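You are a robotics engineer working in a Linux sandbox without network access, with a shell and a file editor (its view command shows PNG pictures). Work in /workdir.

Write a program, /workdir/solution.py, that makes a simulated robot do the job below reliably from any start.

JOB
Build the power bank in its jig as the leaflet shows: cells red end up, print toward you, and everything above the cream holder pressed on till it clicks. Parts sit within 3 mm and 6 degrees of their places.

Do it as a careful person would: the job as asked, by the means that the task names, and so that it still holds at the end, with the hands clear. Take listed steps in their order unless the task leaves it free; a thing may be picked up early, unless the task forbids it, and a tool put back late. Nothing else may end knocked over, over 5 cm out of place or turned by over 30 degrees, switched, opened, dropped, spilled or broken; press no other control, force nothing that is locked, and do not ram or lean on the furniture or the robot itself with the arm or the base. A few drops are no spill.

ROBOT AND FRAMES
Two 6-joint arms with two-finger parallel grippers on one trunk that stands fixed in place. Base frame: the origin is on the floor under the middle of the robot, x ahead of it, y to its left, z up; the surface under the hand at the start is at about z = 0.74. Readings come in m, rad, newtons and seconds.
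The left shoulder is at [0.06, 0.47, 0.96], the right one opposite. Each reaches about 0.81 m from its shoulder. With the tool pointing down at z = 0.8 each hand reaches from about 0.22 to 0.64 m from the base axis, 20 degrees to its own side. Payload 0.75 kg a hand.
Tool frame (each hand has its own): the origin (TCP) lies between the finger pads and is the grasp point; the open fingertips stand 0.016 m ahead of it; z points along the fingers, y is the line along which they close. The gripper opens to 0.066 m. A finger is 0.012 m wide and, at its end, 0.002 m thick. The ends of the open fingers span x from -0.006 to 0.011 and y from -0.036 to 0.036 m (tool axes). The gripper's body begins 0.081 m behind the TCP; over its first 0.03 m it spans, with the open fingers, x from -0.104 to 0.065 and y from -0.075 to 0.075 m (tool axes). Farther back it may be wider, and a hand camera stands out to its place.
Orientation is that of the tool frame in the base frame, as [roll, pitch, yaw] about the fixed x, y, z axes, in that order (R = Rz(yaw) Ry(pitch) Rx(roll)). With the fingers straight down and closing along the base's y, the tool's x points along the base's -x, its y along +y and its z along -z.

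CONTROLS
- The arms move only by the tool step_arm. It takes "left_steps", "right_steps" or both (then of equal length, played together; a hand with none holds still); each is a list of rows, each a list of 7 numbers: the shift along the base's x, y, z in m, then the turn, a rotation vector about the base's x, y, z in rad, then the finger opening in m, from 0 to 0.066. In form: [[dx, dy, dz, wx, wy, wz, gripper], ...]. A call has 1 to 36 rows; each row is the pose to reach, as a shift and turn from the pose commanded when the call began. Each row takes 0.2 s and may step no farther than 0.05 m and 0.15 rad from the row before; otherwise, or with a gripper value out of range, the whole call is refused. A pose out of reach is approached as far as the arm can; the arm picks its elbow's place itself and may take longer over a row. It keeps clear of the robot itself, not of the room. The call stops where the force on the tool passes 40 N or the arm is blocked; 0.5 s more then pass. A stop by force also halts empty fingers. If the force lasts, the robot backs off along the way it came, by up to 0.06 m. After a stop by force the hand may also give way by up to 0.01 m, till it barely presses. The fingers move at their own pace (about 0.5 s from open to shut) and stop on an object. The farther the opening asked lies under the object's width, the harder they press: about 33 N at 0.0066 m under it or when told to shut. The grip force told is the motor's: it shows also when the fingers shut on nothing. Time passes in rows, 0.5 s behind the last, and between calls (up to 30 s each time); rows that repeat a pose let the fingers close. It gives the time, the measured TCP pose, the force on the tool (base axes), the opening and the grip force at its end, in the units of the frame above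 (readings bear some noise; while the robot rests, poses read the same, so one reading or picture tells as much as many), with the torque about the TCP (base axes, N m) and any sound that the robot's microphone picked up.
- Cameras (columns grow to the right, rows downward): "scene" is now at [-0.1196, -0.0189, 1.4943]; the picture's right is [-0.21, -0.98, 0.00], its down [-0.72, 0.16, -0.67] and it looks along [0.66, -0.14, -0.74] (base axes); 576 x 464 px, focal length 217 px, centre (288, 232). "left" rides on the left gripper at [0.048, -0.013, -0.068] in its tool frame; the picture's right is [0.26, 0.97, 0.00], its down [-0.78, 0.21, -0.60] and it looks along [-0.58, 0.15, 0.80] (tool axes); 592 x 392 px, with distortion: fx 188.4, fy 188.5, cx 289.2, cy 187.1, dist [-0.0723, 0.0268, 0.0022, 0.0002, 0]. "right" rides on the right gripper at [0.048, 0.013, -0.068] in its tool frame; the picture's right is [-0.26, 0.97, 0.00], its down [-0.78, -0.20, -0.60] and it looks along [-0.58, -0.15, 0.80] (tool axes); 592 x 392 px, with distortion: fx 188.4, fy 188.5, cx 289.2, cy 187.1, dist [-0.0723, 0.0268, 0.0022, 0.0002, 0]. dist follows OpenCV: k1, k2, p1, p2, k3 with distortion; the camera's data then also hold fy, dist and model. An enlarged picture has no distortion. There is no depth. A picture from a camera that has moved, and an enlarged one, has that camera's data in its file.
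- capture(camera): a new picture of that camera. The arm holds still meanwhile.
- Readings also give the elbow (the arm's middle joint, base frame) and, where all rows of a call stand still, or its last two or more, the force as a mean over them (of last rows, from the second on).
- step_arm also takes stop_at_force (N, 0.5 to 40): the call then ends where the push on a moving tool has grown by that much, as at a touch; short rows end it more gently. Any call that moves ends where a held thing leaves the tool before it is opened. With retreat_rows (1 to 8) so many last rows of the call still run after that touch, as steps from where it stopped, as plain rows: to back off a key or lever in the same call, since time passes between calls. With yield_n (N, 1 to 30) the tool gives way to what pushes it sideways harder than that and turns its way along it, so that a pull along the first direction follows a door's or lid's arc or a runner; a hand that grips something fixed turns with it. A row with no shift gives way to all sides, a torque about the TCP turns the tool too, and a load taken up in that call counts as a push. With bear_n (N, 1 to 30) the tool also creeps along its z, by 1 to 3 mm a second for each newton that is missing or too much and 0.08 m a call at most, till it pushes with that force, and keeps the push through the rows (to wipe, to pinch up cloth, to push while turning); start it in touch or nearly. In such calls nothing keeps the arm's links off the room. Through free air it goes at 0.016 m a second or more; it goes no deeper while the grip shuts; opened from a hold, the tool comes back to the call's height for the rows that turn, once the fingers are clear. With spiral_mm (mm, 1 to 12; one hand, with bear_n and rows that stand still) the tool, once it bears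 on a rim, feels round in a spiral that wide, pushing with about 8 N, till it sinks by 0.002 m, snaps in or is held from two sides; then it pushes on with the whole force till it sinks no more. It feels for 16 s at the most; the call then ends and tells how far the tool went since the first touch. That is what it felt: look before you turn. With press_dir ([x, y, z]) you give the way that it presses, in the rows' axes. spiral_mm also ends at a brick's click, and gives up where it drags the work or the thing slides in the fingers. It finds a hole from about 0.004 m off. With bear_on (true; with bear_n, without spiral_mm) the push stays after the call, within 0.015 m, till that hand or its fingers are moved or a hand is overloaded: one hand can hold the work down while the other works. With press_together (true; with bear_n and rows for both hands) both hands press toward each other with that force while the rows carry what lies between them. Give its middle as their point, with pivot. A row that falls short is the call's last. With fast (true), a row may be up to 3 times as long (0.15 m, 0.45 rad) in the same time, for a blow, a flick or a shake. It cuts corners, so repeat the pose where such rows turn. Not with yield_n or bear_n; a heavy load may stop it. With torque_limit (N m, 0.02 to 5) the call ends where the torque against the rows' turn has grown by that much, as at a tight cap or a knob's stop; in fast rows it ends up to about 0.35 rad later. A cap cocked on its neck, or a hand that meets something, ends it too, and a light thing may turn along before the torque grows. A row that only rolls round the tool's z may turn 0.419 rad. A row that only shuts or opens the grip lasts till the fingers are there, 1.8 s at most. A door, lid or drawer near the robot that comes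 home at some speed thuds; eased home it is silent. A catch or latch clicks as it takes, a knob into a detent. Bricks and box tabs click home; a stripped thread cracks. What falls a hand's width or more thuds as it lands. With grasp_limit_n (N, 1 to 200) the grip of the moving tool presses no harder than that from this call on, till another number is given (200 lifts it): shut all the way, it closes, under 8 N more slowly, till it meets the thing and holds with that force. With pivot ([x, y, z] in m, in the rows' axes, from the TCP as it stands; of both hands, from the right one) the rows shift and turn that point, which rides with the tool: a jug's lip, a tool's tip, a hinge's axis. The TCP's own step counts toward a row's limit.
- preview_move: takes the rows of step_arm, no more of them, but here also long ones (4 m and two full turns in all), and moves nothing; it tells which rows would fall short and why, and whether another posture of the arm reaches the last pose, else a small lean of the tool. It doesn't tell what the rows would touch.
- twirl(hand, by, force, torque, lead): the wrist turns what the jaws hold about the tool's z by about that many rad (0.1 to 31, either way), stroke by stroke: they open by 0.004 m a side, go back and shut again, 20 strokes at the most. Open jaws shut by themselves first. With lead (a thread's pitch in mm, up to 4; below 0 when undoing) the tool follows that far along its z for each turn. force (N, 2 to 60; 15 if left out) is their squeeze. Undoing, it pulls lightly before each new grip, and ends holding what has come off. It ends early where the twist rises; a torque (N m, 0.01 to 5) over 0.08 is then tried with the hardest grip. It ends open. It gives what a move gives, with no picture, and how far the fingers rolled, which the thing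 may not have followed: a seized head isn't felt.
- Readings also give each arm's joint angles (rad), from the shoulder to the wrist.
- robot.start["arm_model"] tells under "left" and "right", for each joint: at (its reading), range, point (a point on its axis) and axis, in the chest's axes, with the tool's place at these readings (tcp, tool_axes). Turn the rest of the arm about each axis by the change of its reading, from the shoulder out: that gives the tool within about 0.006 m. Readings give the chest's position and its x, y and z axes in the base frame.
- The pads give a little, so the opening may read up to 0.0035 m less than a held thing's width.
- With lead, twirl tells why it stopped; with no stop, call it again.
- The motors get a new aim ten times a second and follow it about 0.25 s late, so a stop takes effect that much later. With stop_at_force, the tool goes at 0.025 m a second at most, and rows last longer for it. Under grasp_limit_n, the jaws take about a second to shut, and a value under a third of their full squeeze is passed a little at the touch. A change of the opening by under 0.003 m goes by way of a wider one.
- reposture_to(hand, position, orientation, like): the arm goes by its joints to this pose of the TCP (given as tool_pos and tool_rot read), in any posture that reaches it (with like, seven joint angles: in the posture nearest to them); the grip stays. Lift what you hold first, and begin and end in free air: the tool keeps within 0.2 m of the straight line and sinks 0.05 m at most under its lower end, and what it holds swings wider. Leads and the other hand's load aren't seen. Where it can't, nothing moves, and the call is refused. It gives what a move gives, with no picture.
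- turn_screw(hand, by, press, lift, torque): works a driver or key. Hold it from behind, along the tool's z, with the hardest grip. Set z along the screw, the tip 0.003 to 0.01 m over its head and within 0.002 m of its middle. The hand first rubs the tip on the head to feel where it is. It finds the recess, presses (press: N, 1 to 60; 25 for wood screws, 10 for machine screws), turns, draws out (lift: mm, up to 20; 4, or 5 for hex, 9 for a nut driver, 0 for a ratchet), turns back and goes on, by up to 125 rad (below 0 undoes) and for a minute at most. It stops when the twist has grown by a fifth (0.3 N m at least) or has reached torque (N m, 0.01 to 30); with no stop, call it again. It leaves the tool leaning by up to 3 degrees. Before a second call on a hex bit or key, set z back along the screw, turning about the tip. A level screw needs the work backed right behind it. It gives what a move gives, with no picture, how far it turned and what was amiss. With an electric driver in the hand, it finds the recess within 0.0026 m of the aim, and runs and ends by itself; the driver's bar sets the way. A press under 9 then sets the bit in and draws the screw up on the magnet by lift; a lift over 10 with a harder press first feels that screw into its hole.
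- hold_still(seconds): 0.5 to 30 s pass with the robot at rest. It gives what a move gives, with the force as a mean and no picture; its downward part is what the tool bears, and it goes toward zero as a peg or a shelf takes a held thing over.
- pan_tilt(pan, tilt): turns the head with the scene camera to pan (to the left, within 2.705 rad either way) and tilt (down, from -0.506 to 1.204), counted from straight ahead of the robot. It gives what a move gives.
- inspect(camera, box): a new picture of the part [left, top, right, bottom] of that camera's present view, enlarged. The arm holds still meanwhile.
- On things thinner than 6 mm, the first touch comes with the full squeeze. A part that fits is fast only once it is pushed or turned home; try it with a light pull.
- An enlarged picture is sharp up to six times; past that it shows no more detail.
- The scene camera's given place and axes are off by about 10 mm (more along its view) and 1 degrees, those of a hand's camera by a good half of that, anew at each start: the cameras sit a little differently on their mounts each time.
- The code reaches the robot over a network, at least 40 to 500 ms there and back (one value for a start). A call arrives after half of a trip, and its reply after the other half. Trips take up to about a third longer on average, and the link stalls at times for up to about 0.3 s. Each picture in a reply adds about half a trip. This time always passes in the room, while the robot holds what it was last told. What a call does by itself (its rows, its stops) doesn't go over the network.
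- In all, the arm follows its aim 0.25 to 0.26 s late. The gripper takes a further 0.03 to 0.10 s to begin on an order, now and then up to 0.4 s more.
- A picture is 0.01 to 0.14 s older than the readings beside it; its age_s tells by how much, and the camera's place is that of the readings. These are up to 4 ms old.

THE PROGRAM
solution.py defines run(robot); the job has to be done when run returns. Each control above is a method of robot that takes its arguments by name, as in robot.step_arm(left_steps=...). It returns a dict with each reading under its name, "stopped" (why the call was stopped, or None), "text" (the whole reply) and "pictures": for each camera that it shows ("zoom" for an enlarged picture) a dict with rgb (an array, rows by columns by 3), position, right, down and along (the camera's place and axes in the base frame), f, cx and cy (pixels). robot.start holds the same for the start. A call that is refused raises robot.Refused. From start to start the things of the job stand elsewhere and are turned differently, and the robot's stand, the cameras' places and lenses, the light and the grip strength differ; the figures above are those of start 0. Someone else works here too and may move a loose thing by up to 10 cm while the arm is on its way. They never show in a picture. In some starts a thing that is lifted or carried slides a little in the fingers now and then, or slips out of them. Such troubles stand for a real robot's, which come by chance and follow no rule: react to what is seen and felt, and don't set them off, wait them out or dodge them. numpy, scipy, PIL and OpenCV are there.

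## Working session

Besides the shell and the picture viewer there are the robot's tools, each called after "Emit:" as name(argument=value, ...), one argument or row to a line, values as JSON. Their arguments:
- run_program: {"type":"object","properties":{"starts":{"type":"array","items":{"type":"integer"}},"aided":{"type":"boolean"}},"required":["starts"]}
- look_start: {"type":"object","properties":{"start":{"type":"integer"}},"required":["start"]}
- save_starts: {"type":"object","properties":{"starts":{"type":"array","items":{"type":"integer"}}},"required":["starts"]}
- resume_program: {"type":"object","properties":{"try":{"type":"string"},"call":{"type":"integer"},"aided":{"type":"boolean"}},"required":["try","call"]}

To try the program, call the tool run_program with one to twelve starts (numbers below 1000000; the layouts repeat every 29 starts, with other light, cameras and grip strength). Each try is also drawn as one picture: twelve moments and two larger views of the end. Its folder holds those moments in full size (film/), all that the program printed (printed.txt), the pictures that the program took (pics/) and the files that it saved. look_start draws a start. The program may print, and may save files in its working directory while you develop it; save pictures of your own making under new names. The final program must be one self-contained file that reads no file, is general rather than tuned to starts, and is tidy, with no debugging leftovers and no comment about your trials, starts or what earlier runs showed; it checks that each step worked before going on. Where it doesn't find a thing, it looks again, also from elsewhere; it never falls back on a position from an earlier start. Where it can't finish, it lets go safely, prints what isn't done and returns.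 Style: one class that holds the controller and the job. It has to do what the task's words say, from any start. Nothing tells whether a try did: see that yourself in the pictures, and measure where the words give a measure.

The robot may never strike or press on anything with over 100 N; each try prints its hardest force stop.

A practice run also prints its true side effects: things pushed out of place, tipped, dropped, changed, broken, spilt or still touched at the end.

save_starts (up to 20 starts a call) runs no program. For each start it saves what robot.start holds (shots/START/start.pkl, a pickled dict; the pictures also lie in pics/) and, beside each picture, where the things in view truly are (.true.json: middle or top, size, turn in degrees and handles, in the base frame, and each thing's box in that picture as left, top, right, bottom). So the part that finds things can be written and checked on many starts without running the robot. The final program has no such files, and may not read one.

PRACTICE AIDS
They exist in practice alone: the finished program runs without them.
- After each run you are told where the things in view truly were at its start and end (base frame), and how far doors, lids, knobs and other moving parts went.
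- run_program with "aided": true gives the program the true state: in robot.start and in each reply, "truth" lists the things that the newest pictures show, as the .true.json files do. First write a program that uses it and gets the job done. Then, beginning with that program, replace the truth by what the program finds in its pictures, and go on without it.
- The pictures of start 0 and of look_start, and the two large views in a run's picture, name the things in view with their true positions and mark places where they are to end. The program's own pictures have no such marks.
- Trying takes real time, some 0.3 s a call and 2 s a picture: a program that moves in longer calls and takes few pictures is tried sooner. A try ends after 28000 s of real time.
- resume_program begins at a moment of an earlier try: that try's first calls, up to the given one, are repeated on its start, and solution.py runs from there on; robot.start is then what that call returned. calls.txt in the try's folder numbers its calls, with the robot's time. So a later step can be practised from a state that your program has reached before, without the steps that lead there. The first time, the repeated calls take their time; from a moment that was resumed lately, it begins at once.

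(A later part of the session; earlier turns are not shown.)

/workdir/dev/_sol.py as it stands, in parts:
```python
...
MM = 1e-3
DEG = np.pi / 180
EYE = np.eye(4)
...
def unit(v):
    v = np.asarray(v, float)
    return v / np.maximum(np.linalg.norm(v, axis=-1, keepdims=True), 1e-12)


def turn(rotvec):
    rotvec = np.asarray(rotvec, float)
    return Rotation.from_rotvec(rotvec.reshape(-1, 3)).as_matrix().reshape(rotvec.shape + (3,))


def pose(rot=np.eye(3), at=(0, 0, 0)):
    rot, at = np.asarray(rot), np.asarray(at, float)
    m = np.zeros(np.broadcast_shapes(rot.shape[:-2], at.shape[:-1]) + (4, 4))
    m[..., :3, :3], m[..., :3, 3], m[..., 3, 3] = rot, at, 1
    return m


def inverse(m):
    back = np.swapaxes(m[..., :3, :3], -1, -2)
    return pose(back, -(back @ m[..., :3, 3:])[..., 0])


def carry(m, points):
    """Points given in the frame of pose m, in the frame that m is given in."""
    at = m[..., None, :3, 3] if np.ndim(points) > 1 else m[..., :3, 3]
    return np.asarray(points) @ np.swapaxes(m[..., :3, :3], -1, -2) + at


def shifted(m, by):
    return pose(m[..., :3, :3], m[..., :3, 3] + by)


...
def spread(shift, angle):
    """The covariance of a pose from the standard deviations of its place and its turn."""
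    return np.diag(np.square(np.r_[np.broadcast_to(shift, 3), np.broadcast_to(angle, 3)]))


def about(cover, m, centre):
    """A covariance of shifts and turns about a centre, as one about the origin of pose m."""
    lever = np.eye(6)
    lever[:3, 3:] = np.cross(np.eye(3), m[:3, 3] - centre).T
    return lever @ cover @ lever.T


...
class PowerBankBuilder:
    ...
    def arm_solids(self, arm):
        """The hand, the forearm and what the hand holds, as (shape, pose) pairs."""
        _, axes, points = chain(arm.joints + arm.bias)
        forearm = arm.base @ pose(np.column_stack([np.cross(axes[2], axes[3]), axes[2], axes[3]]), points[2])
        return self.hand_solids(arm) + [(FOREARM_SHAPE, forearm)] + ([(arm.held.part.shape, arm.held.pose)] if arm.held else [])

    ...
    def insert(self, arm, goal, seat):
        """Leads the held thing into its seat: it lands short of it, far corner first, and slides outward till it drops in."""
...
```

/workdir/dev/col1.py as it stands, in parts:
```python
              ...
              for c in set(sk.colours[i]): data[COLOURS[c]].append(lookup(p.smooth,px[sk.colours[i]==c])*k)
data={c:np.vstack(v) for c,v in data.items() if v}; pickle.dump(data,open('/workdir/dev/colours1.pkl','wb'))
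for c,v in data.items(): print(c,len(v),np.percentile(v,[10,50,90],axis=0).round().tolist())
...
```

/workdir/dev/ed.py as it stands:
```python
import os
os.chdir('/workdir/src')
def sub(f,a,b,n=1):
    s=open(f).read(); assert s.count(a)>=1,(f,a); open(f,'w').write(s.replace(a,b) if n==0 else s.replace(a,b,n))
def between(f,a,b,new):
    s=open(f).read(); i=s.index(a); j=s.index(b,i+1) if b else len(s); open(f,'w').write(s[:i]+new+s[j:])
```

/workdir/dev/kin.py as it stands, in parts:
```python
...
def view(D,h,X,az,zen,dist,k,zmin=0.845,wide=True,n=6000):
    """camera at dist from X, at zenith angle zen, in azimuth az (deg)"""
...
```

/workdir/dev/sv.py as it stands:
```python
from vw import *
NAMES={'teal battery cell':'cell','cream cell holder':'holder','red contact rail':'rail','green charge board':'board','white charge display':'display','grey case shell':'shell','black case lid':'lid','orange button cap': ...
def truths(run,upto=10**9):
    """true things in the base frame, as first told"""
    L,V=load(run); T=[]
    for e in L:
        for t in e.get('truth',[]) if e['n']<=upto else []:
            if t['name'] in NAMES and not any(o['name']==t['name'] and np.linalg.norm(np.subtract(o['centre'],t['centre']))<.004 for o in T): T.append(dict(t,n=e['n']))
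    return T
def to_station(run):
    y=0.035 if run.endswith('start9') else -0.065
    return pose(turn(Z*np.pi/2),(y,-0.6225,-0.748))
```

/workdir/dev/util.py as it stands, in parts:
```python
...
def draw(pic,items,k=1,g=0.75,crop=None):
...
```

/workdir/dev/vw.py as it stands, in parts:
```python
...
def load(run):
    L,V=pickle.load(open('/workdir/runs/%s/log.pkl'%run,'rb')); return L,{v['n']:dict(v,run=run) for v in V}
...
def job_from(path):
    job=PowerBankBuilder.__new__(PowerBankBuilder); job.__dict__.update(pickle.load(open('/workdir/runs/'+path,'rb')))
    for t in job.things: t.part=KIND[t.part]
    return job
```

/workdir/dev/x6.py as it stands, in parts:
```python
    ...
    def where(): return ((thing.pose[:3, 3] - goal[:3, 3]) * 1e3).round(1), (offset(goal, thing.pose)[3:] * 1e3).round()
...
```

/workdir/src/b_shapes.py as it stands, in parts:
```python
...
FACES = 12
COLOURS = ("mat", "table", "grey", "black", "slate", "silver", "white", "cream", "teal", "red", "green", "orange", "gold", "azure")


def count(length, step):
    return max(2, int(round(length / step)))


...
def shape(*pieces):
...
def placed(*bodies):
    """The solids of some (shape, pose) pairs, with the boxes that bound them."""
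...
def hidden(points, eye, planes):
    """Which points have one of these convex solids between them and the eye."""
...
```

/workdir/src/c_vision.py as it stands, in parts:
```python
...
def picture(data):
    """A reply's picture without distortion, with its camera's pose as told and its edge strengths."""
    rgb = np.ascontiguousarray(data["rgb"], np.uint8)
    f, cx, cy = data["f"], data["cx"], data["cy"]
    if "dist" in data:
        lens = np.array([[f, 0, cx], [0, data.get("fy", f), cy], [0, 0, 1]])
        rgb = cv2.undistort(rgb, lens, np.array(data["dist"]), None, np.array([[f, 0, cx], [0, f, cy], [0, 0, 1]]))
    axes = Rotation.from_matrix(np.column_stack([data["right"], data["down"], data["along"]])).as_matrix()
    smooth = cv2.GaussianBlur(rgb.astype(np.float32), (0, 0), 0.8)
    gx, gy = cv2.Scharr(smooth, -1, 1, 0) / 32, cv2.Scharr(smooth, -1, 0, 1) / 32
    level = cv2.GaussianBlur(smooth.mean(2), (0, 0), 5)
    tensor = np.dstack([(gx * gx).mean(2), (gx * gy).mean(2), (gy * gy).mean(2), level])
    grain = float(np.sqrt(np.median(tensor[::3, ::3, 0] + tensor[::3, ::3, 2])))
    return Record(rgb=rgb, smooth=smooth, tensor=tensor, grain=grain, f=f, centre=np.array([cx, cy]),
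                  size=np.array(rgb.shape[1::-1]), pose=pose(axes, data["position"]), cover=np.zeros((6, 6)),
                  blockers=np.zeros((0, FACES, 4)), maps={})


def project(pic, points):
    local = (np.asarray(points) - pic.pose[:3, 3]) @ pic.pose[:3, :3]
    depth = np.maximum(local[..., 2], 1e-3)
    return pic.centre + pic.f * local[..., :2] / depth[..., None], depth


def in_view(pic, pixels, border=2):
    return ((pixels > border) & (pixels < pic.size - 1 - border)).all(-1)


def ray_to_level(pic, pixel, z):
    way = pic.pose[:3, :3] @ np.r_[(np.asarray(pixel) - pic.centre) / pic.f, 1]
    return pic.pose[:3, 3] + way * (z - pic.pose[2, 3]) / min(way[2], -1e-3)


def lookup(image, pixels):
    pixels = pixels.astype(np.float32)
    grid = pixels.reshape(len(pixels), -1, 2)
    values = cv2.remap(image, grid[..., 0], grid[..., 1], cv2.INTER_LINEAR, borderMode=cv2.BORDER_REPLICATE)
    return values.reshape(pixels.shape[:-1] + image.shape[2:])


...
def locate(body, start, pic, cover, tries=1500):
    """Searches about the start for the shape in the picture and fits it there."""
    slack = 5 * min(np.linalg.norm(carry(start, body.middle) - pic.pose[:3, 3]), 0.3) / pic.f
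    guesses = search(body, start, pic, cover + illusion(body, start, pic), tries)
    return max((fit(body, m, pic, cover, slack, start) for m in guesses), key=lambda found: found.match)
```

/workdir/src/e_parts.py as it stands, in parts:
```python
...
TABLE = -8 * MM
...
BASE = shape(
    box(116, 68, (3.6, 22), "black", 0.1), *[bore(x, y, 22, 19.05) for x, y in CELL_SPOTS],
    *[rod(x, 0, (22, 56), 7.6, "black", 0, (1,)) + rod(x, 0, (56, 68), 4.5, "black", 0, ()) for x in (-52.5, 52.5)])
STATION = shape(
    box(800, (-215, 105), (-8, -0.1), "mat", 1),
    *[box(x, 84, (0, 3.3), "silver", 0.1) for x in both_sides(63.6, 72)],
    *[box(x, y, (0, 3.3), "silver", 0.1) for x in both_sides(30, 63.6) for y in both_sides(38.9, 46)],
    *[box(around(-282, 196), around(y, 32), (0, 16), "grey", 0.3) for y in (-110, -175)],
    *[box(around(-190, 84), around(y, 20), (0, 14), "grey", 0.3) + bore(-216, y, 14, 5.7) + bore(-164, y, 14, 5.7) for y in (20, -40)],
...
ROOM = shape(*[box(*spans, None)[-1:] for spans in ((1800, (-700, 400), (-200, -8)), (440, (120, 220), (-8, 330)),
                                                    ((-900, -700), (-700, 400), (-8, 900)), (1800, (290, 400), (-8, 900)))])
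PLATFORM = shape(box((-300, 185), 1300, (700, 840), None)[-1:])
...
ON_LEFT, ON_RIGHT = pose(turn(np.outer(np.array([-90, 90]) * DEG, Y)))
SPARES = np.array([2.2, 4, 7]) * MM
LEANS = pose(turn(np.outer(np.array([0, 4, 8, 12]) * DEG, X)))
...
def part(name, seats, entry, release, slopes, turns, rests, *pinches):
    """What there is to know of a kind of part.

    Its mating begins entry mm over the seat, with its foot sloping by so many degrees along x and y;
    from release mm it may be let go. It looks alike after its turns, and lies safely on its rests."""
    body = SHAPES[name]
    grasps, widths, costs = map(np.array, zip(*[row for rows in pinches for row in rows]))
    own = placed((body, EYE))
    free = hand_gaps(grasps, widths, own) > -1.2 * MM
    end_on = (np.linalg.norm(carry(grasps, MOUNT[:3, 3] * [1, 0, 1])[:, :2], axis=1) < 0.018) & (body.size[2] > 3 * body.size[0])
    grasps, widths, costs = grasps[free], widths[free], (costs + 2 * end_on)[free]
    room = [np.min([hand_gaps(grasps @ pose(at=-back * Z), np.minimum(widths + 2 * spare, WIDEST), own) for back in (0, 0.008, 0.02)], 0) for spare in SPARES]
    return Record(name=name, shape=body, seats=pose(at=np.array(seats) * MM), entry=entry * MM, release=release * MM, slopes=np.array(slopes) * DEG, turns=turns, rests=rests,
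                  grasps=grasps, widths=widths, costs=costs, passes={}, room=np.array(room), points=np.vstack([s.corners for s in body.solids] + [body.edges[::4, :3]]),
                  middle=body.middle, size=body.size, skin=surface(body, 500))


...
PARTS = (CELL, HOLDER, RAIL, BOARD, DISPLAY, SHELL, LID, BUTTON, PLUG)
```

View /workdir/pics/a.png

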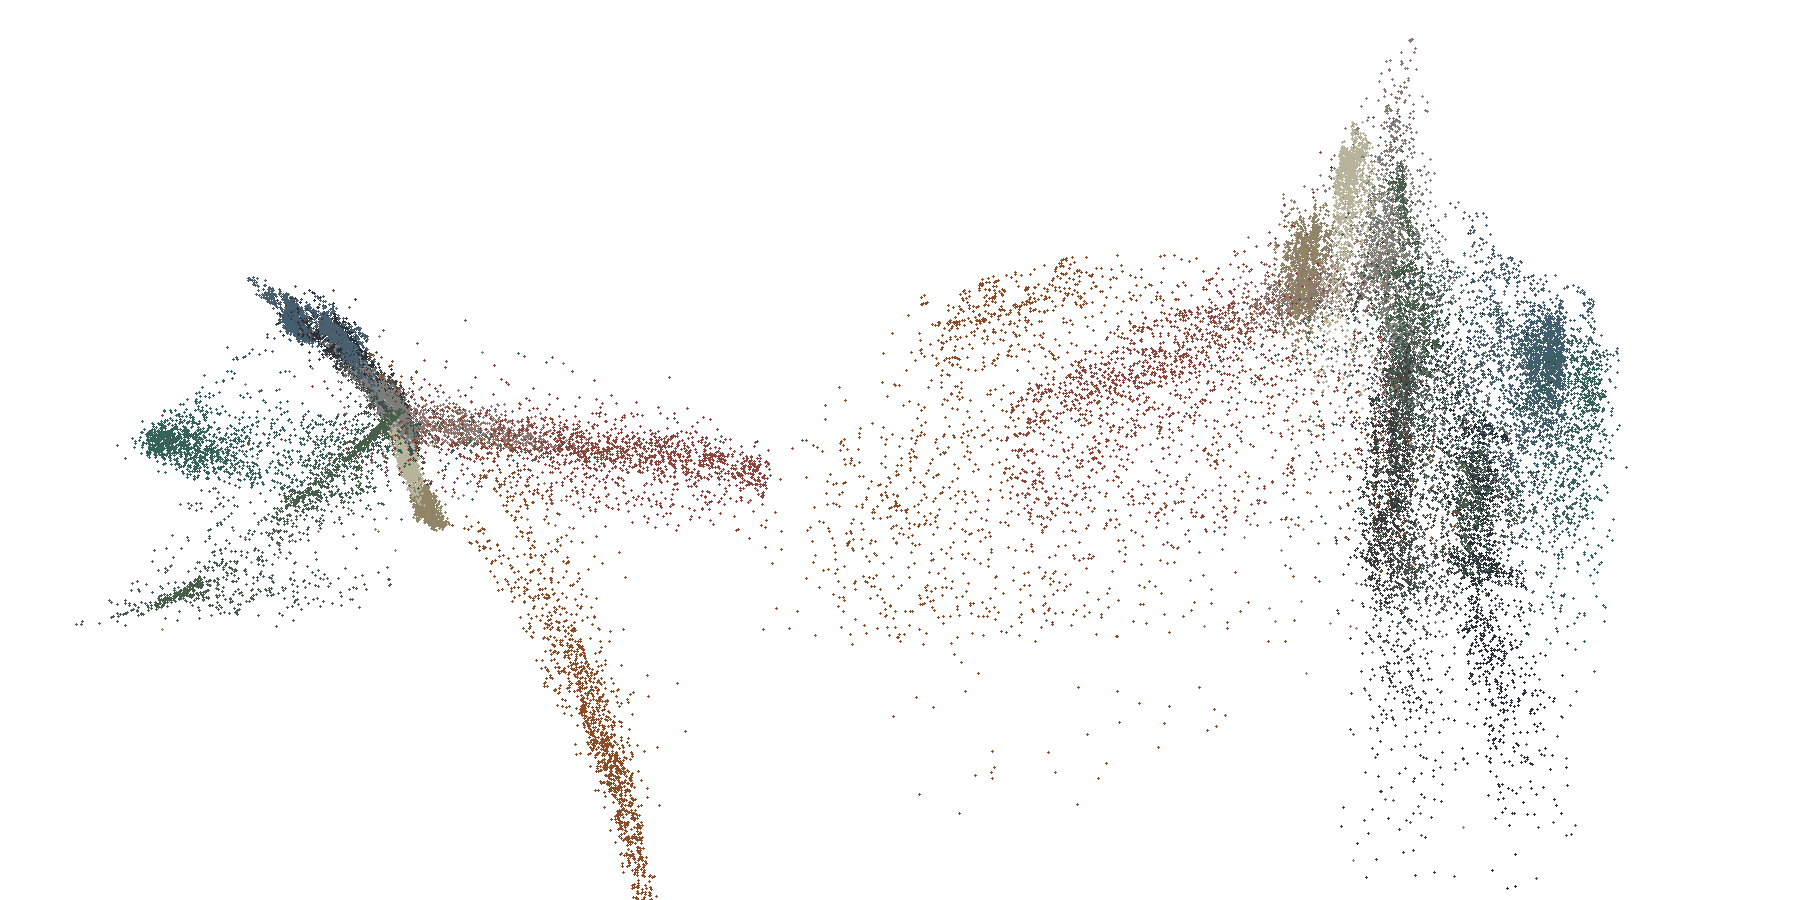

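```bash
cd /workdir/dev; export OMP_NUM_THREADS=1; cat > ../src/c_zcolour.py <<'EOF'
# ---------------------------------------------------------------- colours

def likeness(rgb):
    """How likely each paint is to look like these white-balanced colours."""
    logs = np.log(rgb + 8)[..., None, :]
    tint, light = logs[..., ::2] - logs[..., 1:2], logs.mean(-1)
    pale, full, width, dark, bright = PAINTS[:, :2], PAINTS[:, 2:4], *PAINTS[:, 4:].T
    length = np.linalg.norm(full - pale, axis=1)
    along = np.clip(((tint - pale) * (full - pale)).sum(-1) / length ** 2, 0, 1)
    off = np.square(tint - pale - along[..., None] * (full - pale)).sum(-1) / width ** 2 + np.square((light - np.clip(light, dark, bright)) / 0.1)
    return (1 + off / 8) ** -5 / (2.5 * width * (length + 2.5 * width) * (bright - dark + 0.25))


def expect(pic, body, m, anything=False):
    """Marks the colours that a known shape gives to the picture."""
    extra = {each.colour for each in body.patches} - {None}
    for piece, corners in zip(body.solids, carry(m, body.corners)):
        pixels, depth = project(pic, corners)
        if depth.max() > 0.01:
            names = COLOURS if anything else {piece.colour} | extra
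            names = set(names).union(*[group for group in ALIKE if group & set(names)])
            hull = cv2.convexHull(np.clip(pixels, -5000, 5000).astype(np.int32))
            mask = cv2.polylines(cv2.fillConvexPoly(np.zeros_like(pic.expected), hull, 1), [hull], True, 1, 5)
            pic.expected |= mask * np.uint16(sum(1 << COLOURS.index(name) for name in names))


def evidence(pic, pixels, like=None):
    """For each paint, from 1 where a pixel shows it unexpectedly to -1 where it shows the bare mat or table."""
    like = likeness(lookup(pic.smooth, pixels) * pic.gain) if like is None else like
    col, row = np.moveaxis(np.clip(pixels.round().astype(int), 0, pic.size - 1), -1, 0)
    known = (pic.expected[row, col][..., None] >> np.arange(len(COLOURS), dtype=np.uint16)) & 1
    share = like * np.where(known, 2, RARITY)
    share /= share.sum(-1, keepdims=True) + 0.15
    return (np.minimum((share * (1 - known)) @ KINSHIP, 1) - share[..., :2].sum(-1, keepdims=True)) * in_view(pic, pixels, 0)[..., None]


def showing(part, m, pic, blocked=True):
    """The pixels and colours of the part's surface in a picture, and the share of its usual size that each stands for."""
    skin, eye = part.skin, carry(inverse(m), pic.pose[:3, 3])
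    facing = (unit(eye - skin.points) * skin.normals).sum(1)
    index = np.flatnonzero(facing > 0.1)
    index = index[~hidden(skin.points[index] + 0.2 * MM * skin.normals[index], eye, part.shape.inner)]
    if blocked:
        index = index[~hidden(carry(m, skin.points[index]), pic.pose[:3, 3], pic.blockers)]
    return project(pic, carry(m, skin.points[index]))[0], skin.colours[index], facing[index] * 4 / len(skin.points)


def agreement(part, m, pic):
    """How well the picture's colours bear out the part at this pose (about 1 at best), and how much of it is in view."""
    pixels, colours, shares = showing(part, m, pic)
    if not len(shares):
        return 0.0, 0.0
    return float(evidence(pic, pixels)[np.arange(len(shares)), colours] @ shares), float(in_view(pic, pixels) @ shares)


def ground(points):
    """The height of the mat or the table under some points, on the whole."""
    return TABLE * np.mean((np.abs(points[..., :2] - STATION.solids[0].corners.mean(0)[:2]) > np.ptp(STATION.solids[0].corners, axis=0)[:2] / 2).any(-1), axis=-1)


def laid(part, attitudes, pic, pixels):
    """The part lying in these attitudes with its middle at these pixels."""
    points = carry(attitudes, part.points) - carry(attitudes, part.middle)[:, None]
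    level = -points[..., 2].min(1)
    middles = ray_to_level(pic, pixels, level)
    middles = ray_to_level(pic, pixels, level + ground(middles[:, None] + points))
    return shifted(attitudes, middles - carry(attitudes, part.middle))


def apart(part, a, b):
    """The least angle between two poses of a part, given that it looks alike after its turns."""
    return np.arccos(np.clip((((a @ part.turns)[..., :3, :3] * b[..., None, :3, :3]).sum((-1, -2)).max(-1) - 1) / 2, -1, 1))


def guesses(part, pic, pixel, most=6):
    """Poses of the part, all unlike, that fit the colours about a pixel best."""
    poses = laid(part, part.attitudes, pic, pixel)
    step = part.size.max() / 24 * pic.f / project(pic, poses[0, :3, 3])[1]
    fine = np.moveaxis(np.mgrid[-62:62, -62:62][::-1], 0, -1) / 2 + 0.25
    maps = evidence(pic, pixel + step * fine).reshape(62, 2, 62, 2, -1).mean((1, 3))
    shifts = np.mgrid[-10:11, -10:11].reshape(2, -1).T
    scores, best = np.zeros(len(poses)), np.zeros((len(poses), 2))
    for i, m in enumerate(poses):
        pixels, colours, shares = showing(part, m, pic, False)
        col, row = np.clip(((pixels - pixel) / step + 31).astype(int), 10, 51).T
        table = shares @ maps.take(((row * 62 + col) * len(COLOURS) + colours)[:, None] + shifts @ [1, 62] * len(COLOURS))
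        scores[i], best[i] = table.max(), shifts[table.argmax()]
    poses, kept = laid(part, part.attitudes, pic, pixel + step * best), []
    for i in np.argsort(-scores):
        if len(kept) < most and scores[i] > max(0.5 * scores.max(), 0.1) and (apart(part, poses[i], poses[kept]) > 20 * DEG).all():
            kept.append(i)
    return poses[kept]


def judge(part, m, pics, cover):
    """Fits a rough pose to some pictures in turn, and scores it by their edges and colours."""
    scores, weights, seems = [0], [0.02], []
    for pic in pics:
        found = locate(part.shape, m, pic, cover, 500)
        colour, seen = agreement(part, found.seems, pic)
        if seen > 0.15 and found.seen:
            weights.append(min(seen, 0.6))
            scores.append(found.match + colour / max(seen, 0.6) ** 0.5)
            if found.match > 0.4:
                m, cover = found.pose, found.cover + spread(0.3 * MM, 0.01)
    return Record(part=part, pose=m, cover=cover, score=np.average(scores, weights=weights))


def identify(part, pics, pixel):
    """The part's best pose at a pixel of the first picture."""
    cover = spread([0.04 * part.size.max() + MM] * 2 + [3 * MM], [0.08, 0.08, 0.1])
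    options = [judge(part, m, pics, about(cover, m, carry(m, part.middle))) for m in guesses(part, pics[0], pixel)]
    return max(options, key=lambda option: option.score, default=Record(score=0.0))
EOF
cat > /tmp/e1.py <<'EOF'
import sys; sys.path.insert(0,'/workdir/dev')
from ed import *
between('b_shapes.py','COLOURS = (','\n\ndef count','''# A paint's tint (log red / green, log blue / green) at its palest and its fullest, the tint's scatter,
# the least and the greatest log brightness, and how often it turns up unexpectedly.
PAINT = dict(mat=(-0.17, 0.09, -0.38, 0.24, 0.03, 4.15, 4.9, 0.03), table=(0.07, -0.19, 0.10, -0.27, 0.025, 4.45, 5.15, 0.03),
             grey=(0, -0.01, -0.05, 0.02, 0.025, 3.7, 4.7, 0.03), black=(0.02, -0.06, -0.04, 0.02, 0.025, 2.9, 4.5, 1),
             slate=(-0.10, 0.05, -0.26, 0.17, 0.03, 3.0, 4.4, 1), silver=(0.02, -0.06, -0.05, 0.03, 0.04, 4.0, 5.6, 0.3),
             white=(0.02, -0.06, -0.05, 0.03, 0.025, 4.7, 5.7, 1), cream=(0.02, -0.11, 0.04, -0.17, 0.02, 4.85, 5.5, 1),
             teal=(-0.22, -0.08, -0.78, -0.09, 0.045, 3.7, 5.0, 1), red=(0.3, -0.07, 1.1, -0.16, 0.055, 3.7, 5.0, 1),
             green=(-0.11, -0.1, -0.85, -0.47, 0.045, 3.5, 5.1, 1), orange=(0.35, -0.35, 0.75, -1.1, 0.07, 3.6, 5.1, 1),
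             gold=(0.1, -0.4, 0.2, -0.9, 0.06, 4.0, 5.2, 0.3), azure=(-0.45, 0.3, -0.8, 0.5, 0.05, 4.4, 5.2, 0.3))
COLOURS = tuple(PAINT)
PAINTS, RARITY = np.float32(list(PAINT.values()))[:, :-1], np.float32(list(PAINT.values()))[:, -1]
MAT_COLOUR = np.float32([66, 90, 105])
ALIKE = ({"silver", "white"},)
KINSHIP = np.float32([[a == b or {a, b} in ALIKE for a in COLOURS] for b in COLOURS])
''')
between('c_vision.py','def ray_to_level','def lookup','''def ray_to_level(pic, pixels, z):
    ways = np.insert((np.asarray(pixels) - pic.centre) / pic.f, 2, 1, axis=-1) @ pic.pose[:3, :3].T
    return pic.pose[:3, 3] + ways * ((z - pic.pose[2, 3]) / np.minimum(ways[..., 2], -1e-3))[..., None]


''')
sub('c_vision.py','blockers=np.zeros((0, FACES, 4)), maps={})','blockers=np.zeros((0, FACES, 4)), maps={}, gain=np.ones(3, np.float32), expected=np.zeros(rgb.shape[:2], np.uint16))')
sub('e_parts.py','''    return Record(name=name,''','''    attitudes = []
    for m in (pose(turn(np.outer(np.arange(0, 360, 7.5 if body.size.max() > 0.03 else 15) * DEG, Z)))[:, None] @ pose(turn(np.array(TILTS[name]) * DEG))).reshape(-1, 4, 4):
        if not attitudes or apart(Record(turns=turns), m, np.array(attitudes)).min() > 4 * DEG:
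            attitudes.append(m)
    return Record(name=name, attitudes=np.array(attitudes), colour=body.solids[0].colour,''')
sub('e_parts.py','SPARES = ','''# The ways in which a loose part may lie, as turns in degrees from upright.
TILTS = {name: [a * X for a in about_x] + [a * Y for a in about_y] for name, about_x, about_y in (
    ("cell", (0, 90, 180), ()), ("holder", (0,), ()), ("rail", (0, 90, 180), ()), ("board", (0, 30, -30, 130, -130, 180), ()),
    ("display", (0, 50, -50, 90, -90, 180), (50, -50, 90, -90)), ("shell", (0,), ()), ("lid", (0,), ()), ("button", (0, 90), ()), ("plug", (0, 85, 180), (85,)))}
SPARES = ''')
EOF
python3 /tmp/e1.py; cat > ../src/i_survey.py <<'EOF'
    # ------------------------------------------------------------ finding the parts

    def balance(self, name, pic):
        """Learns a camera's colour cast from the mat in a picture."""
        points = np.insert(np.mgrid[-0.39:0.39:0.01, -0.2:0.1:0.01].reshape(2, -1).T, 2, 0, axis=1)
        pixels = project(pic, points)[0]
        seen = in_view(pic, pixels)
        seen[seen] = ~hidden(points[seen], pic.pose[:3, 3], np.vstack([pic.blockers, placed((STATION, EYE)).planes[1:]]))
        if seen.any():
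            self.mat_colours[name] = np.vstack([self.mat_colours.get(name, np.zeros((0, 3))), lookup(pic.smooth, pixels[seen])])

    def explain(self, pic, but=()):
        """Tells a picture what is known to be in it, but for some things."""
        known = [(thing.part.shape, thing.pose) for thing in self.things if not any(thing is each for each in but)] + [(BASE, EYE)]
        pic.gain = np.float32(MAT_COLOUR / np.median(self.mat_colours.get(pic.name, [MAT_COLOUR]), axis=0))
        pic.blockers = np.vstack([placed(*pic.hands, *known).planes, placed((STATION, EYE)).planes[1:]])
        pic.expected[:] = 0
        expect(pic, shape(STATION.solids[:1]), EYE)
        pic.expected |= np.uint16(2) * (cv2.erode(pic.expected, np.ones((13, 13))) == 0)
        for body, m in known + [(shape(STATION.solids[1:]), EYE)]:
            expect(pic, body, m)
        for body, m in pic.hands + [(shape(ROOM.solids[1:]), EYE), (PLATFORM, self.room)]:
            expect(pic, body, m, True)
        return pic

    def recognise(self, pics, wanted):
        """Finds the wanted parts in some pictures and adds them to the things."""
        wanted, grids = list(wanted), []
        for pic in pics:
            self.explain(pic)
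            pixels = np.moveaxis(np.mgrid[1:pic.size[1] - 1:2, 1:pic.size[0] - 1:2][::-1], 0, -1).astype(float)
            spots = ray_to_level(pic, pixels, 0.01)
            near = (np.abs(spots[..., 0]) < 0.7) & (spots[..., 1] > -0.45) & (spots[..., 1] < 0.15)
            grids.append(Record(pic=pic, pixels=pixels, spots=spots, near=near, like=likeness(pic.smooth[1:-1:2, 1:-1:2] * pic.gain)))
        for colour in ("slate", "cream", "teal", "red", "green", "black", "orange", "white"):
            tried = []
            while len(tried) < 4 and (kinds := {part.name: part for part in wanted if part.colour == colour}.values()):
                size, seeds = min(part.size.max() for part in kinds), []
                for grid in grids:
                    sharp = grid.pic.f / np.median(project(grid.pic, grid.spots[::20, ::20])[1])
                    blur = cv2.GaussianBlur(np.maximum(evidence(grid.pic, grid.pixels, grid.like)[..., COLOURS.index(colour)], 0) * grid.near, (0, 0), 0.1 * size * sharp, borderType=cv2.BORDER_CONSTANT)
                    for spot in tried:
                        blur[np.linalg.norm(grid.spots - spot, axis=2) < 0.5 * size] = 0
                    at = np.unravel_index(blur.argmax(), blur.shape)
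                    seeds.append((blur[at], grid.pic, grid.pixels[at], grid.spots[at]))
                strength, first, pixel, spot = max(seeds, key=lambda seed: seed[0])
                if strength < 0.06:
                    break
                views = [first] + [pic for pic in pics if pic is not first and in_view(pic, project(pic, spot)[0], -20)][:2]
                found = max((identify(part, views, pixel) for part in kinds), key=lambda each: each.score)
                print("   ", colour, "%.2f" % strength, (spot * 1e3).round(), "%.2f" % found.score, found.part.name if found.score else "")
                if found.score < 0.85:
                    tried.append(spot)
                    continue
                del wanted[[part is found.part for part in wanted].index(True)]
                self.things.append(Record(part=found.part, pose=found.pose, cover=found.cover, score=found.score, mishaps=0, seated=False))
                for pic in pics:
                    expect(pic, found.part.shape, found.pose)
                    pic.blockers = np.vstack([pic.blockers, placed((found.part.shape, found.pose)).planes])
        return wanted
EOF
cat > per1.py <<'EOF'
from sv import *
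import time,io,contextlib
ALL=[p for p in PARTS for _ in p.seats]
def setup(run):
    L,V=load(run); ns=sorted(V)[-11:]; job=job_from('%s/state_%04d.pkl'%(run,ns[0])); job.mat_colours={}; pics=[]
    for n in ns:
        p=view(V[n]); p.name=V[n]['arm'] or 'scene'; j=job_from('%s/state_%04d.pkl'%(run,n)); p.hands=[b for a in j.arms for b in j.arm_solids(a)[:1 if a.name==p.name else 3]]
        p.cover=about(spread(1.5*MM,.003),EYE,np.array([0,-.1,0])); job.balance(p.name,p); pics.append(p)
    return job,pics
def check(job,run):
    out=[]
    for t in truths(run,49):
        c=carry(to_station(run),t['centre']); same=[o for o in job.things if o.part.name==NAMES[t['name']]]
        d=[np.linalg.norm(carry(o.pose,o.part.middle)-c) for o in same]
        if not d or min(d)>.02: out.append('MISS %s'%NAMES[t['name']]); continue
        o=same[np.argmin(d)]; tilt=np.arccos(o.pose[2,2])/DEG; yaw=np.arctan2(o.pose[1,0],o.pose[0,0])/DEG-90; per=360/len(o.part.turns); dy=(yaw-t['yaw']+per/2)%per-per/2
        if min(d)>.004 or abs(tilt-t['tilt'])>6 or (abs(dy)>6 and per>20): out.append('%s d%.0f tilt %.0f/%d dyaw %.0f s%.2f'%(o.part.name,min(d)*1e3,tilt,t['tilt'],dy,o.score))
    return out
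if __name__=='__main__':
  for s in map(int,sys.argv[2:]):
    run='025_start%d'%s; job,pics=setup(run); t0=time.time(); buf=io.StringIO()
    with contextlib.redirect_stdout(buf): left=job.recognise(pics[:3],ALL)
    if 'v' in sys.argv[1]: print(buf.getvalue())
    print(s,'%.0f s'%(time.time()-t0),'left',[p.name for p in left],check(job,run),'min score %.2f'%min(t.score for t in job.things))
    ims=[]
    for p in pics[:3]: p.blockers=p.blockers[:0]; ims.append(draw(p,*[(t.part.shape,t.pose) for t in job.things]))
    cv2.imwrite('/workdir/pics/s%d.png'%s,np.hstack(ims))
EOF
python3 per1.py v 2
```

```text
    slate 0.81 [156.   7.  10.] 1.28 shell
    cream 0.40 [-321.  -14.   10.] 1.52 holder
    teal 0.43 [-433.  -98.   10.] 1.36 cell
    teal 0.42 [-209.  -64.   10.] 1.53 cell
    teal 0.40 [-313. -162.   10.] 1.47 cell
    teal 0.38 [-260.  -94.   10.] 1.46 cell
    teal 0.38 [-312.  -94.   10.] 1.45 cell
    teal 0.36 [-415. -284.   10.] 1.33 cell
    teal 0.28 [-255. -318.   10.] 1.22 cell
    teal 0.22 [ -84. -273.   10.] 1.18 cell
    red 0.18 [-202.   58.   10.] 1.30 rail
    red 0.09 [-292.  -79.   10.] 0.94 rail
    green 0.22 [  21. -246.   10.] 1.08 board
    black 0.55 [299.  24.  10.] 1.44 lid
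    orange 0.11 [ -93. -250.   10.] 0.00 
    orange 0.11 [-272. -302.   10.] 0.00 
    orange 0.08 [-440. -267.   10.] 0.00 
    orange 0.08 [-465. -109.   10.] 0.00 
    white 0.55 [  -7. -118.   10.] 1.22 display
    white 0.51 [ 319. -183.   10.] 1.03 plug
    white 0.46 [ 213. -195.   10.] 1.02 plug
    white 0.34 [-220. -177.   10.] 0.00 
    white 0.32 [ -47. -160.   10.] 0.00 
    white 0.30 [-190. -165.   10.] 0.76 plug
    white 0.30 [-219. -166.   10.] 0.00 

2 4 s left ['button', 'plug'] ['holder d8 tilt 0/0 dyaw 0 s1.52', 'board d7 tilt 179/0 dyaw -0 s1.08', 'shell d7 tilt 0/0 dyaw 180 s1.28', 'MISS button'] min score 0.94
```

```bash
cd /workdir/dev; export OMP_NUM_THREADS=1; cat > ev.py <<'EOF'
from per1 import *
def show(job,pics):
    rows=[]; pal=np.array([[0,0,0],[0,0,0],[128,128,128],[255,0,255],[255,128,0],[100,100,100],[255,255,255],[150,255,255],[200,255,0],[0,0,255],[0,255,0],[0,140,255],[0,200,200],[255,150,150]],float)
    for p in pics:
        job.explain(p); px=np.moveaxis(np.mgrid[0:p.size[1],0:p.size[0]][::-1],0,-1).astype(float); e=evidence(p,px)
        im=np.maximum(e,0)[...,None]*pal; im=im[np.arange(len(im))[:,None],np.arange(im.shape[1]),(e+np.array([0,0,0,0,0,-1,0,0,0,0,0,0,0,0])).argmax(2)]+np.maximum(-e[...,3:4],0)*[60,0,0]
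        rows.append(cv2.copyMakeBorder(im.clip(0,255).astype(np.uint8),0,464-len(im),0,592-im.shape[1],0))
    return rows
if __name__=='__main__':
    job,pics=setup('025_start'+sys.argv[1]); r=show(job,[pics[i] for i in (0,1,2,4,5,9)])
    cv2.imwrite('/workdir/pics/a.png',np.vstack([np.hstack(r[:3]),np.hstack(r[3:])[:392]]))
EOF
rm -f ../pics/a.png; python3 ev.py 2
```

```text
(no output)
```

View /workdir/pics/a.png

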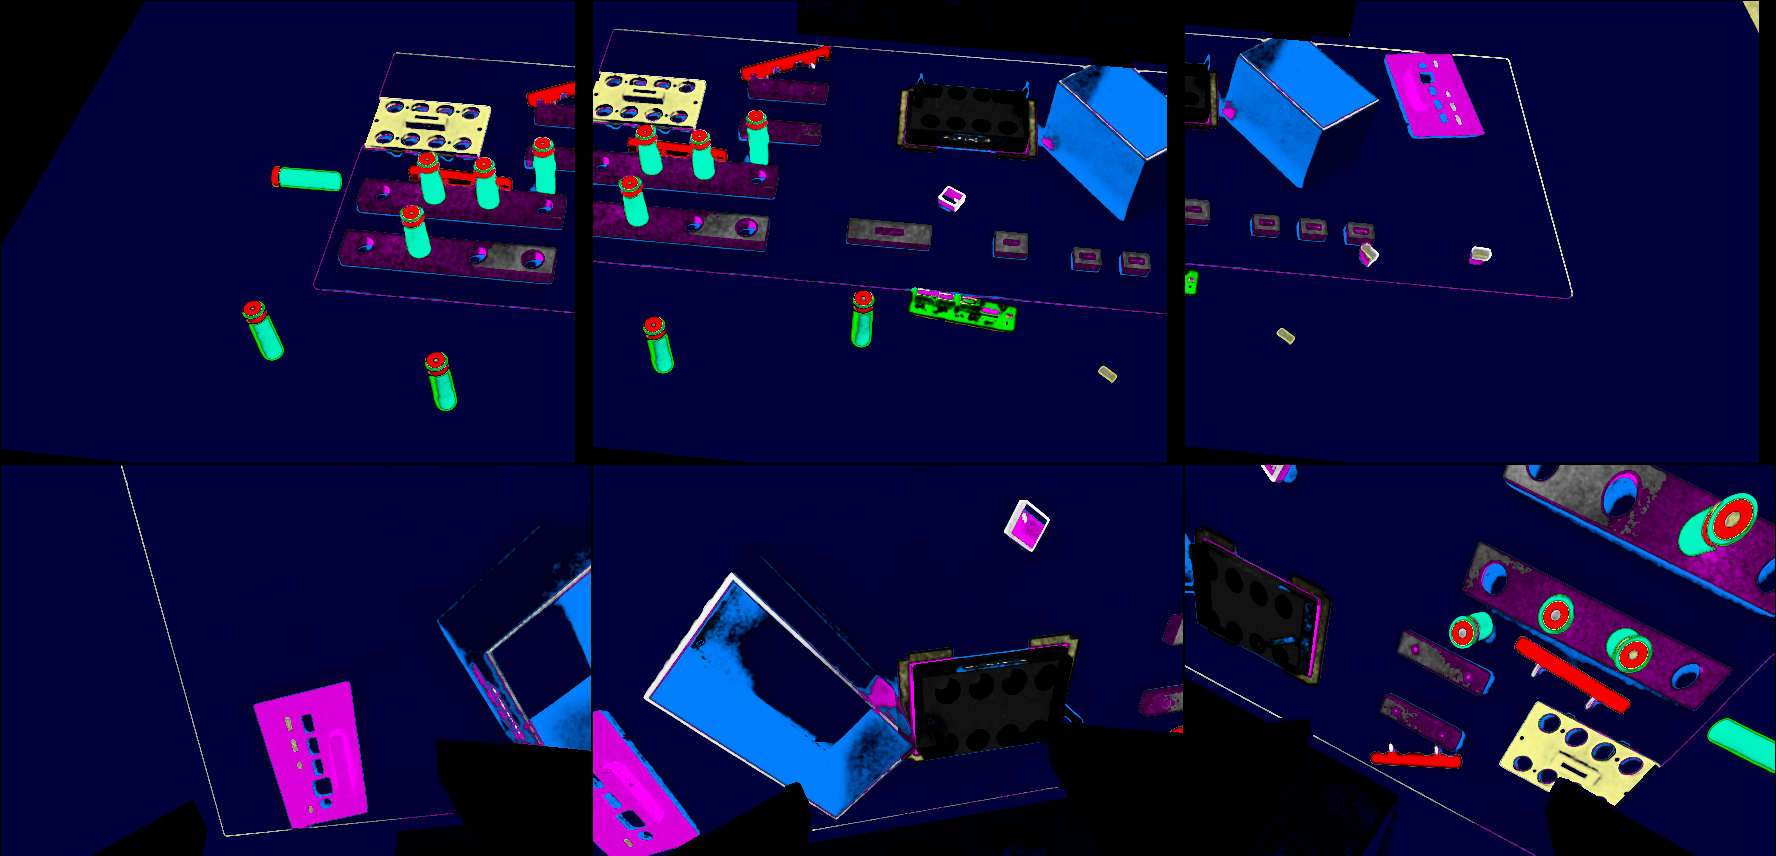

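```bash
cd /workdir/dev; export OMP_NUM_THREADS=1; cat > /tmp/e1.py <<'EOF'
import sys; sys.path.insert(0,'/workdir/dev')
from ed import *
between('b_shapes.py','ALIKE = ','\n\ndef count','''MAY_LOOK = dict(silver=("white", "black", "grey", "cream"), white=("cream", "silver"), black=("grey",), grey=("black", "silver"))
KINSHIP = np.float32([[a == b or b in MAY_LOOK.get(a, ()) for a in COLOURS] for b in COLOURS])
''')
sub('c_zcolour.py','names = set(names).union(*[group for group in ALIKE if group & set(names)])','names = set(names).union(*[MAY_LOOK.get(name, ()) for name in names])')
sub('c_zcolour.py','np.where(known, 2, RARITY)','np.where(known, WONT, RARITY)')
sub('b_shapes.py','MAT_COLOUR =','WONT = np.float32([2, 1.2] + [5] * (len(COLOURS) - 2))\nMAT_COLOUR =')
sub('c_zcolour.py','- share[..., :2].sum(-1, keepdims=True))','- 0.6 * share[..., :2].sum(-1, keepdims=True))')
sub('c_zcolour.py','from 1 where a pixel shows it unexpectedly to -1 where','from 1 where a pixel shows it unexpectedly to below 0 where')
sub('c_zcolour.py','''    return Record(part=part, pose=m, cover=cover, score=np.average(scores, weights=weights))''','''    return Record(part=part, pose=m, cover=cover, score=np.average(scores, weights=weights) - 0.2 * (part.name == "board" and m[2, 2] < 0))''')
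sub('i_survey.py','len(tried) < 4','len(tried) < 6')
EOF
python3 /tmp/e1.py; python3 per1.py q 0 1 2 3 4 5 6 7 8 9
```

```text
0 4 s left [] ['holder d9 tilt 9/9 dyaw -0 s1.22', 'MISS display', 'MISS shell', 'lid d4 tilt 7/6 dyaw 1 s1.65', 'shell d6 tilt 0/0 dyaw 180 s1.34'] min score 0.87
1 5 s left ['board'] ['holder d8 tilt 5/6 dyaw 0 s1.41', 'MISS board', 'MISS display', 'shell d3 tilt 0/0 dyaw 180 s1.44', 'lid d6 tilt 0/0 dyaw 0 s1.35'] min score 0.87
2 4 s left ['button'] ['holder d8 tilt 0/0 dyaw 0 s1.55', 'shell d7 tilt 0/0 dyaw 180 s1.33', 'MISS button'] min score 0.93
3 5 s left ['display'] ['holder d7 tilt 0/0 dyaw 0 s1.37', 'MISS display', 'shell d6 tilt 0/0 dyaw -0 s1.30'] min score 1.05
4 4 s left [] ['holder d6 tilt 0/0 dyaw 0 s1.49', 'display d2 tilt 9/0 dyaw -3 s1.34'] min score 0.93
5 4 s left [] ['holder d6 tilt 0/0 dyaw 0 s1.49', 'rail d6 tilt 93/90 dyaw -1 s1.40', 'shell d3 tilt 0/0 dyaw 180 s1.03'] min score 1.03
6 4 s left [] ['holder d8 tilt 0/0 dyaw 0 s1.46', 'MISS display', 'shell d5 tilt 0/0 dyaw -180 s0.95'] min score 0.85
7 5 s left [] ['holder d7 tilt 0/0 dyaw 0 s1.44', 'rail d3 tilt 97/90 dyaw -0 s1.38', 'shell d6 tilt 0/0 dyaw 1 s0.95'] min score 0.95
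8 6 s left ['board', 'shell'] ['holder d4 tilt 0/0 dyaw 0 s1.42', 'MISS board', 'MISS display', 'MISS shell', 'lid d4 tilt 5/5 dyaw -0 s1.34', 'MISS plug'] min score 0.90
9 6 s left [] ['rail d6 tilt 174/174 dyaw 1 s1.35', 'rail d14 tilt 105/90 dyaw -0 s1.25', 'MISS display', 'shell d5 tilt 0/0 dyaw -0 s1.21', 'lid d6 tilt 5/6 dyaw 0 s1.49'] min score 0.86
```

```bash
cd /workdir; wc -l src/*.py dev/*.py; nproc; free -g
```

```text
    78 src/a_pose.py
   200 src/b_shapes.py
     9 src/build.py
   195 src/c_vision.py
   113 src/c_zcolour.py
   120 src/d_arm.py
   119 src/e_parts.py
   337 src/f_job.py
   123 src/g_plan.py
   286 src/h_handle.py
    60 src/i_survey.py
  1646 dev/_sol.py
    23 dev/an.py
     7 dev/an2.py
    23 dev/an3.py
    43 dev/col1.py
    17 dev/d1.py
    19 dev/d2.py
    16 dev/d3.py
    18 dev/e1.py
    15 dev/e2.py
    37 dev/e3.py
     6 dev/ed.py
    11 dev/ev.py
    31 dev/f1.py
    39 dev/f2.py
   386 dev/geo.py
     9 dev/hand0.py
    90 dev/kin.py
    15 dev/m1.py
    33 dev/m2.py
    15 dev/m3.py
    33 dev/m4.py
    29 dev/m5.py
    21 dev/m6.py
    30 dev/met.py
    26 dev/p1.py
    14 dev/p2.py
    27 dev/per1.py
    25 dev/pm.py
     9 dev/q.py
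    52 dev/rec.py
     5 dev/sol.py
    21 dev/station.py
    12 dev/sv.py
    23 dev/t2.py
    10 dev/t3.py
    10 dev/t4.py
     5 dev/t5.py
    14 dev/t6.py
    14 dev/tile.py
    62 dev/util.py
    23 dev/vw.py
    29 dev/x1.py
    15 dev/x2.py
    16 dev/x3.py
    20 dev/x4.py
    16 dev/x5.py
    18 dev/x6.py
    18 dev/x7.py
  4736 total
2
               total        used        free      shared  buff/cache   available
Mem:               3           0           3           0           0           3
Swap:              0           0           0
```

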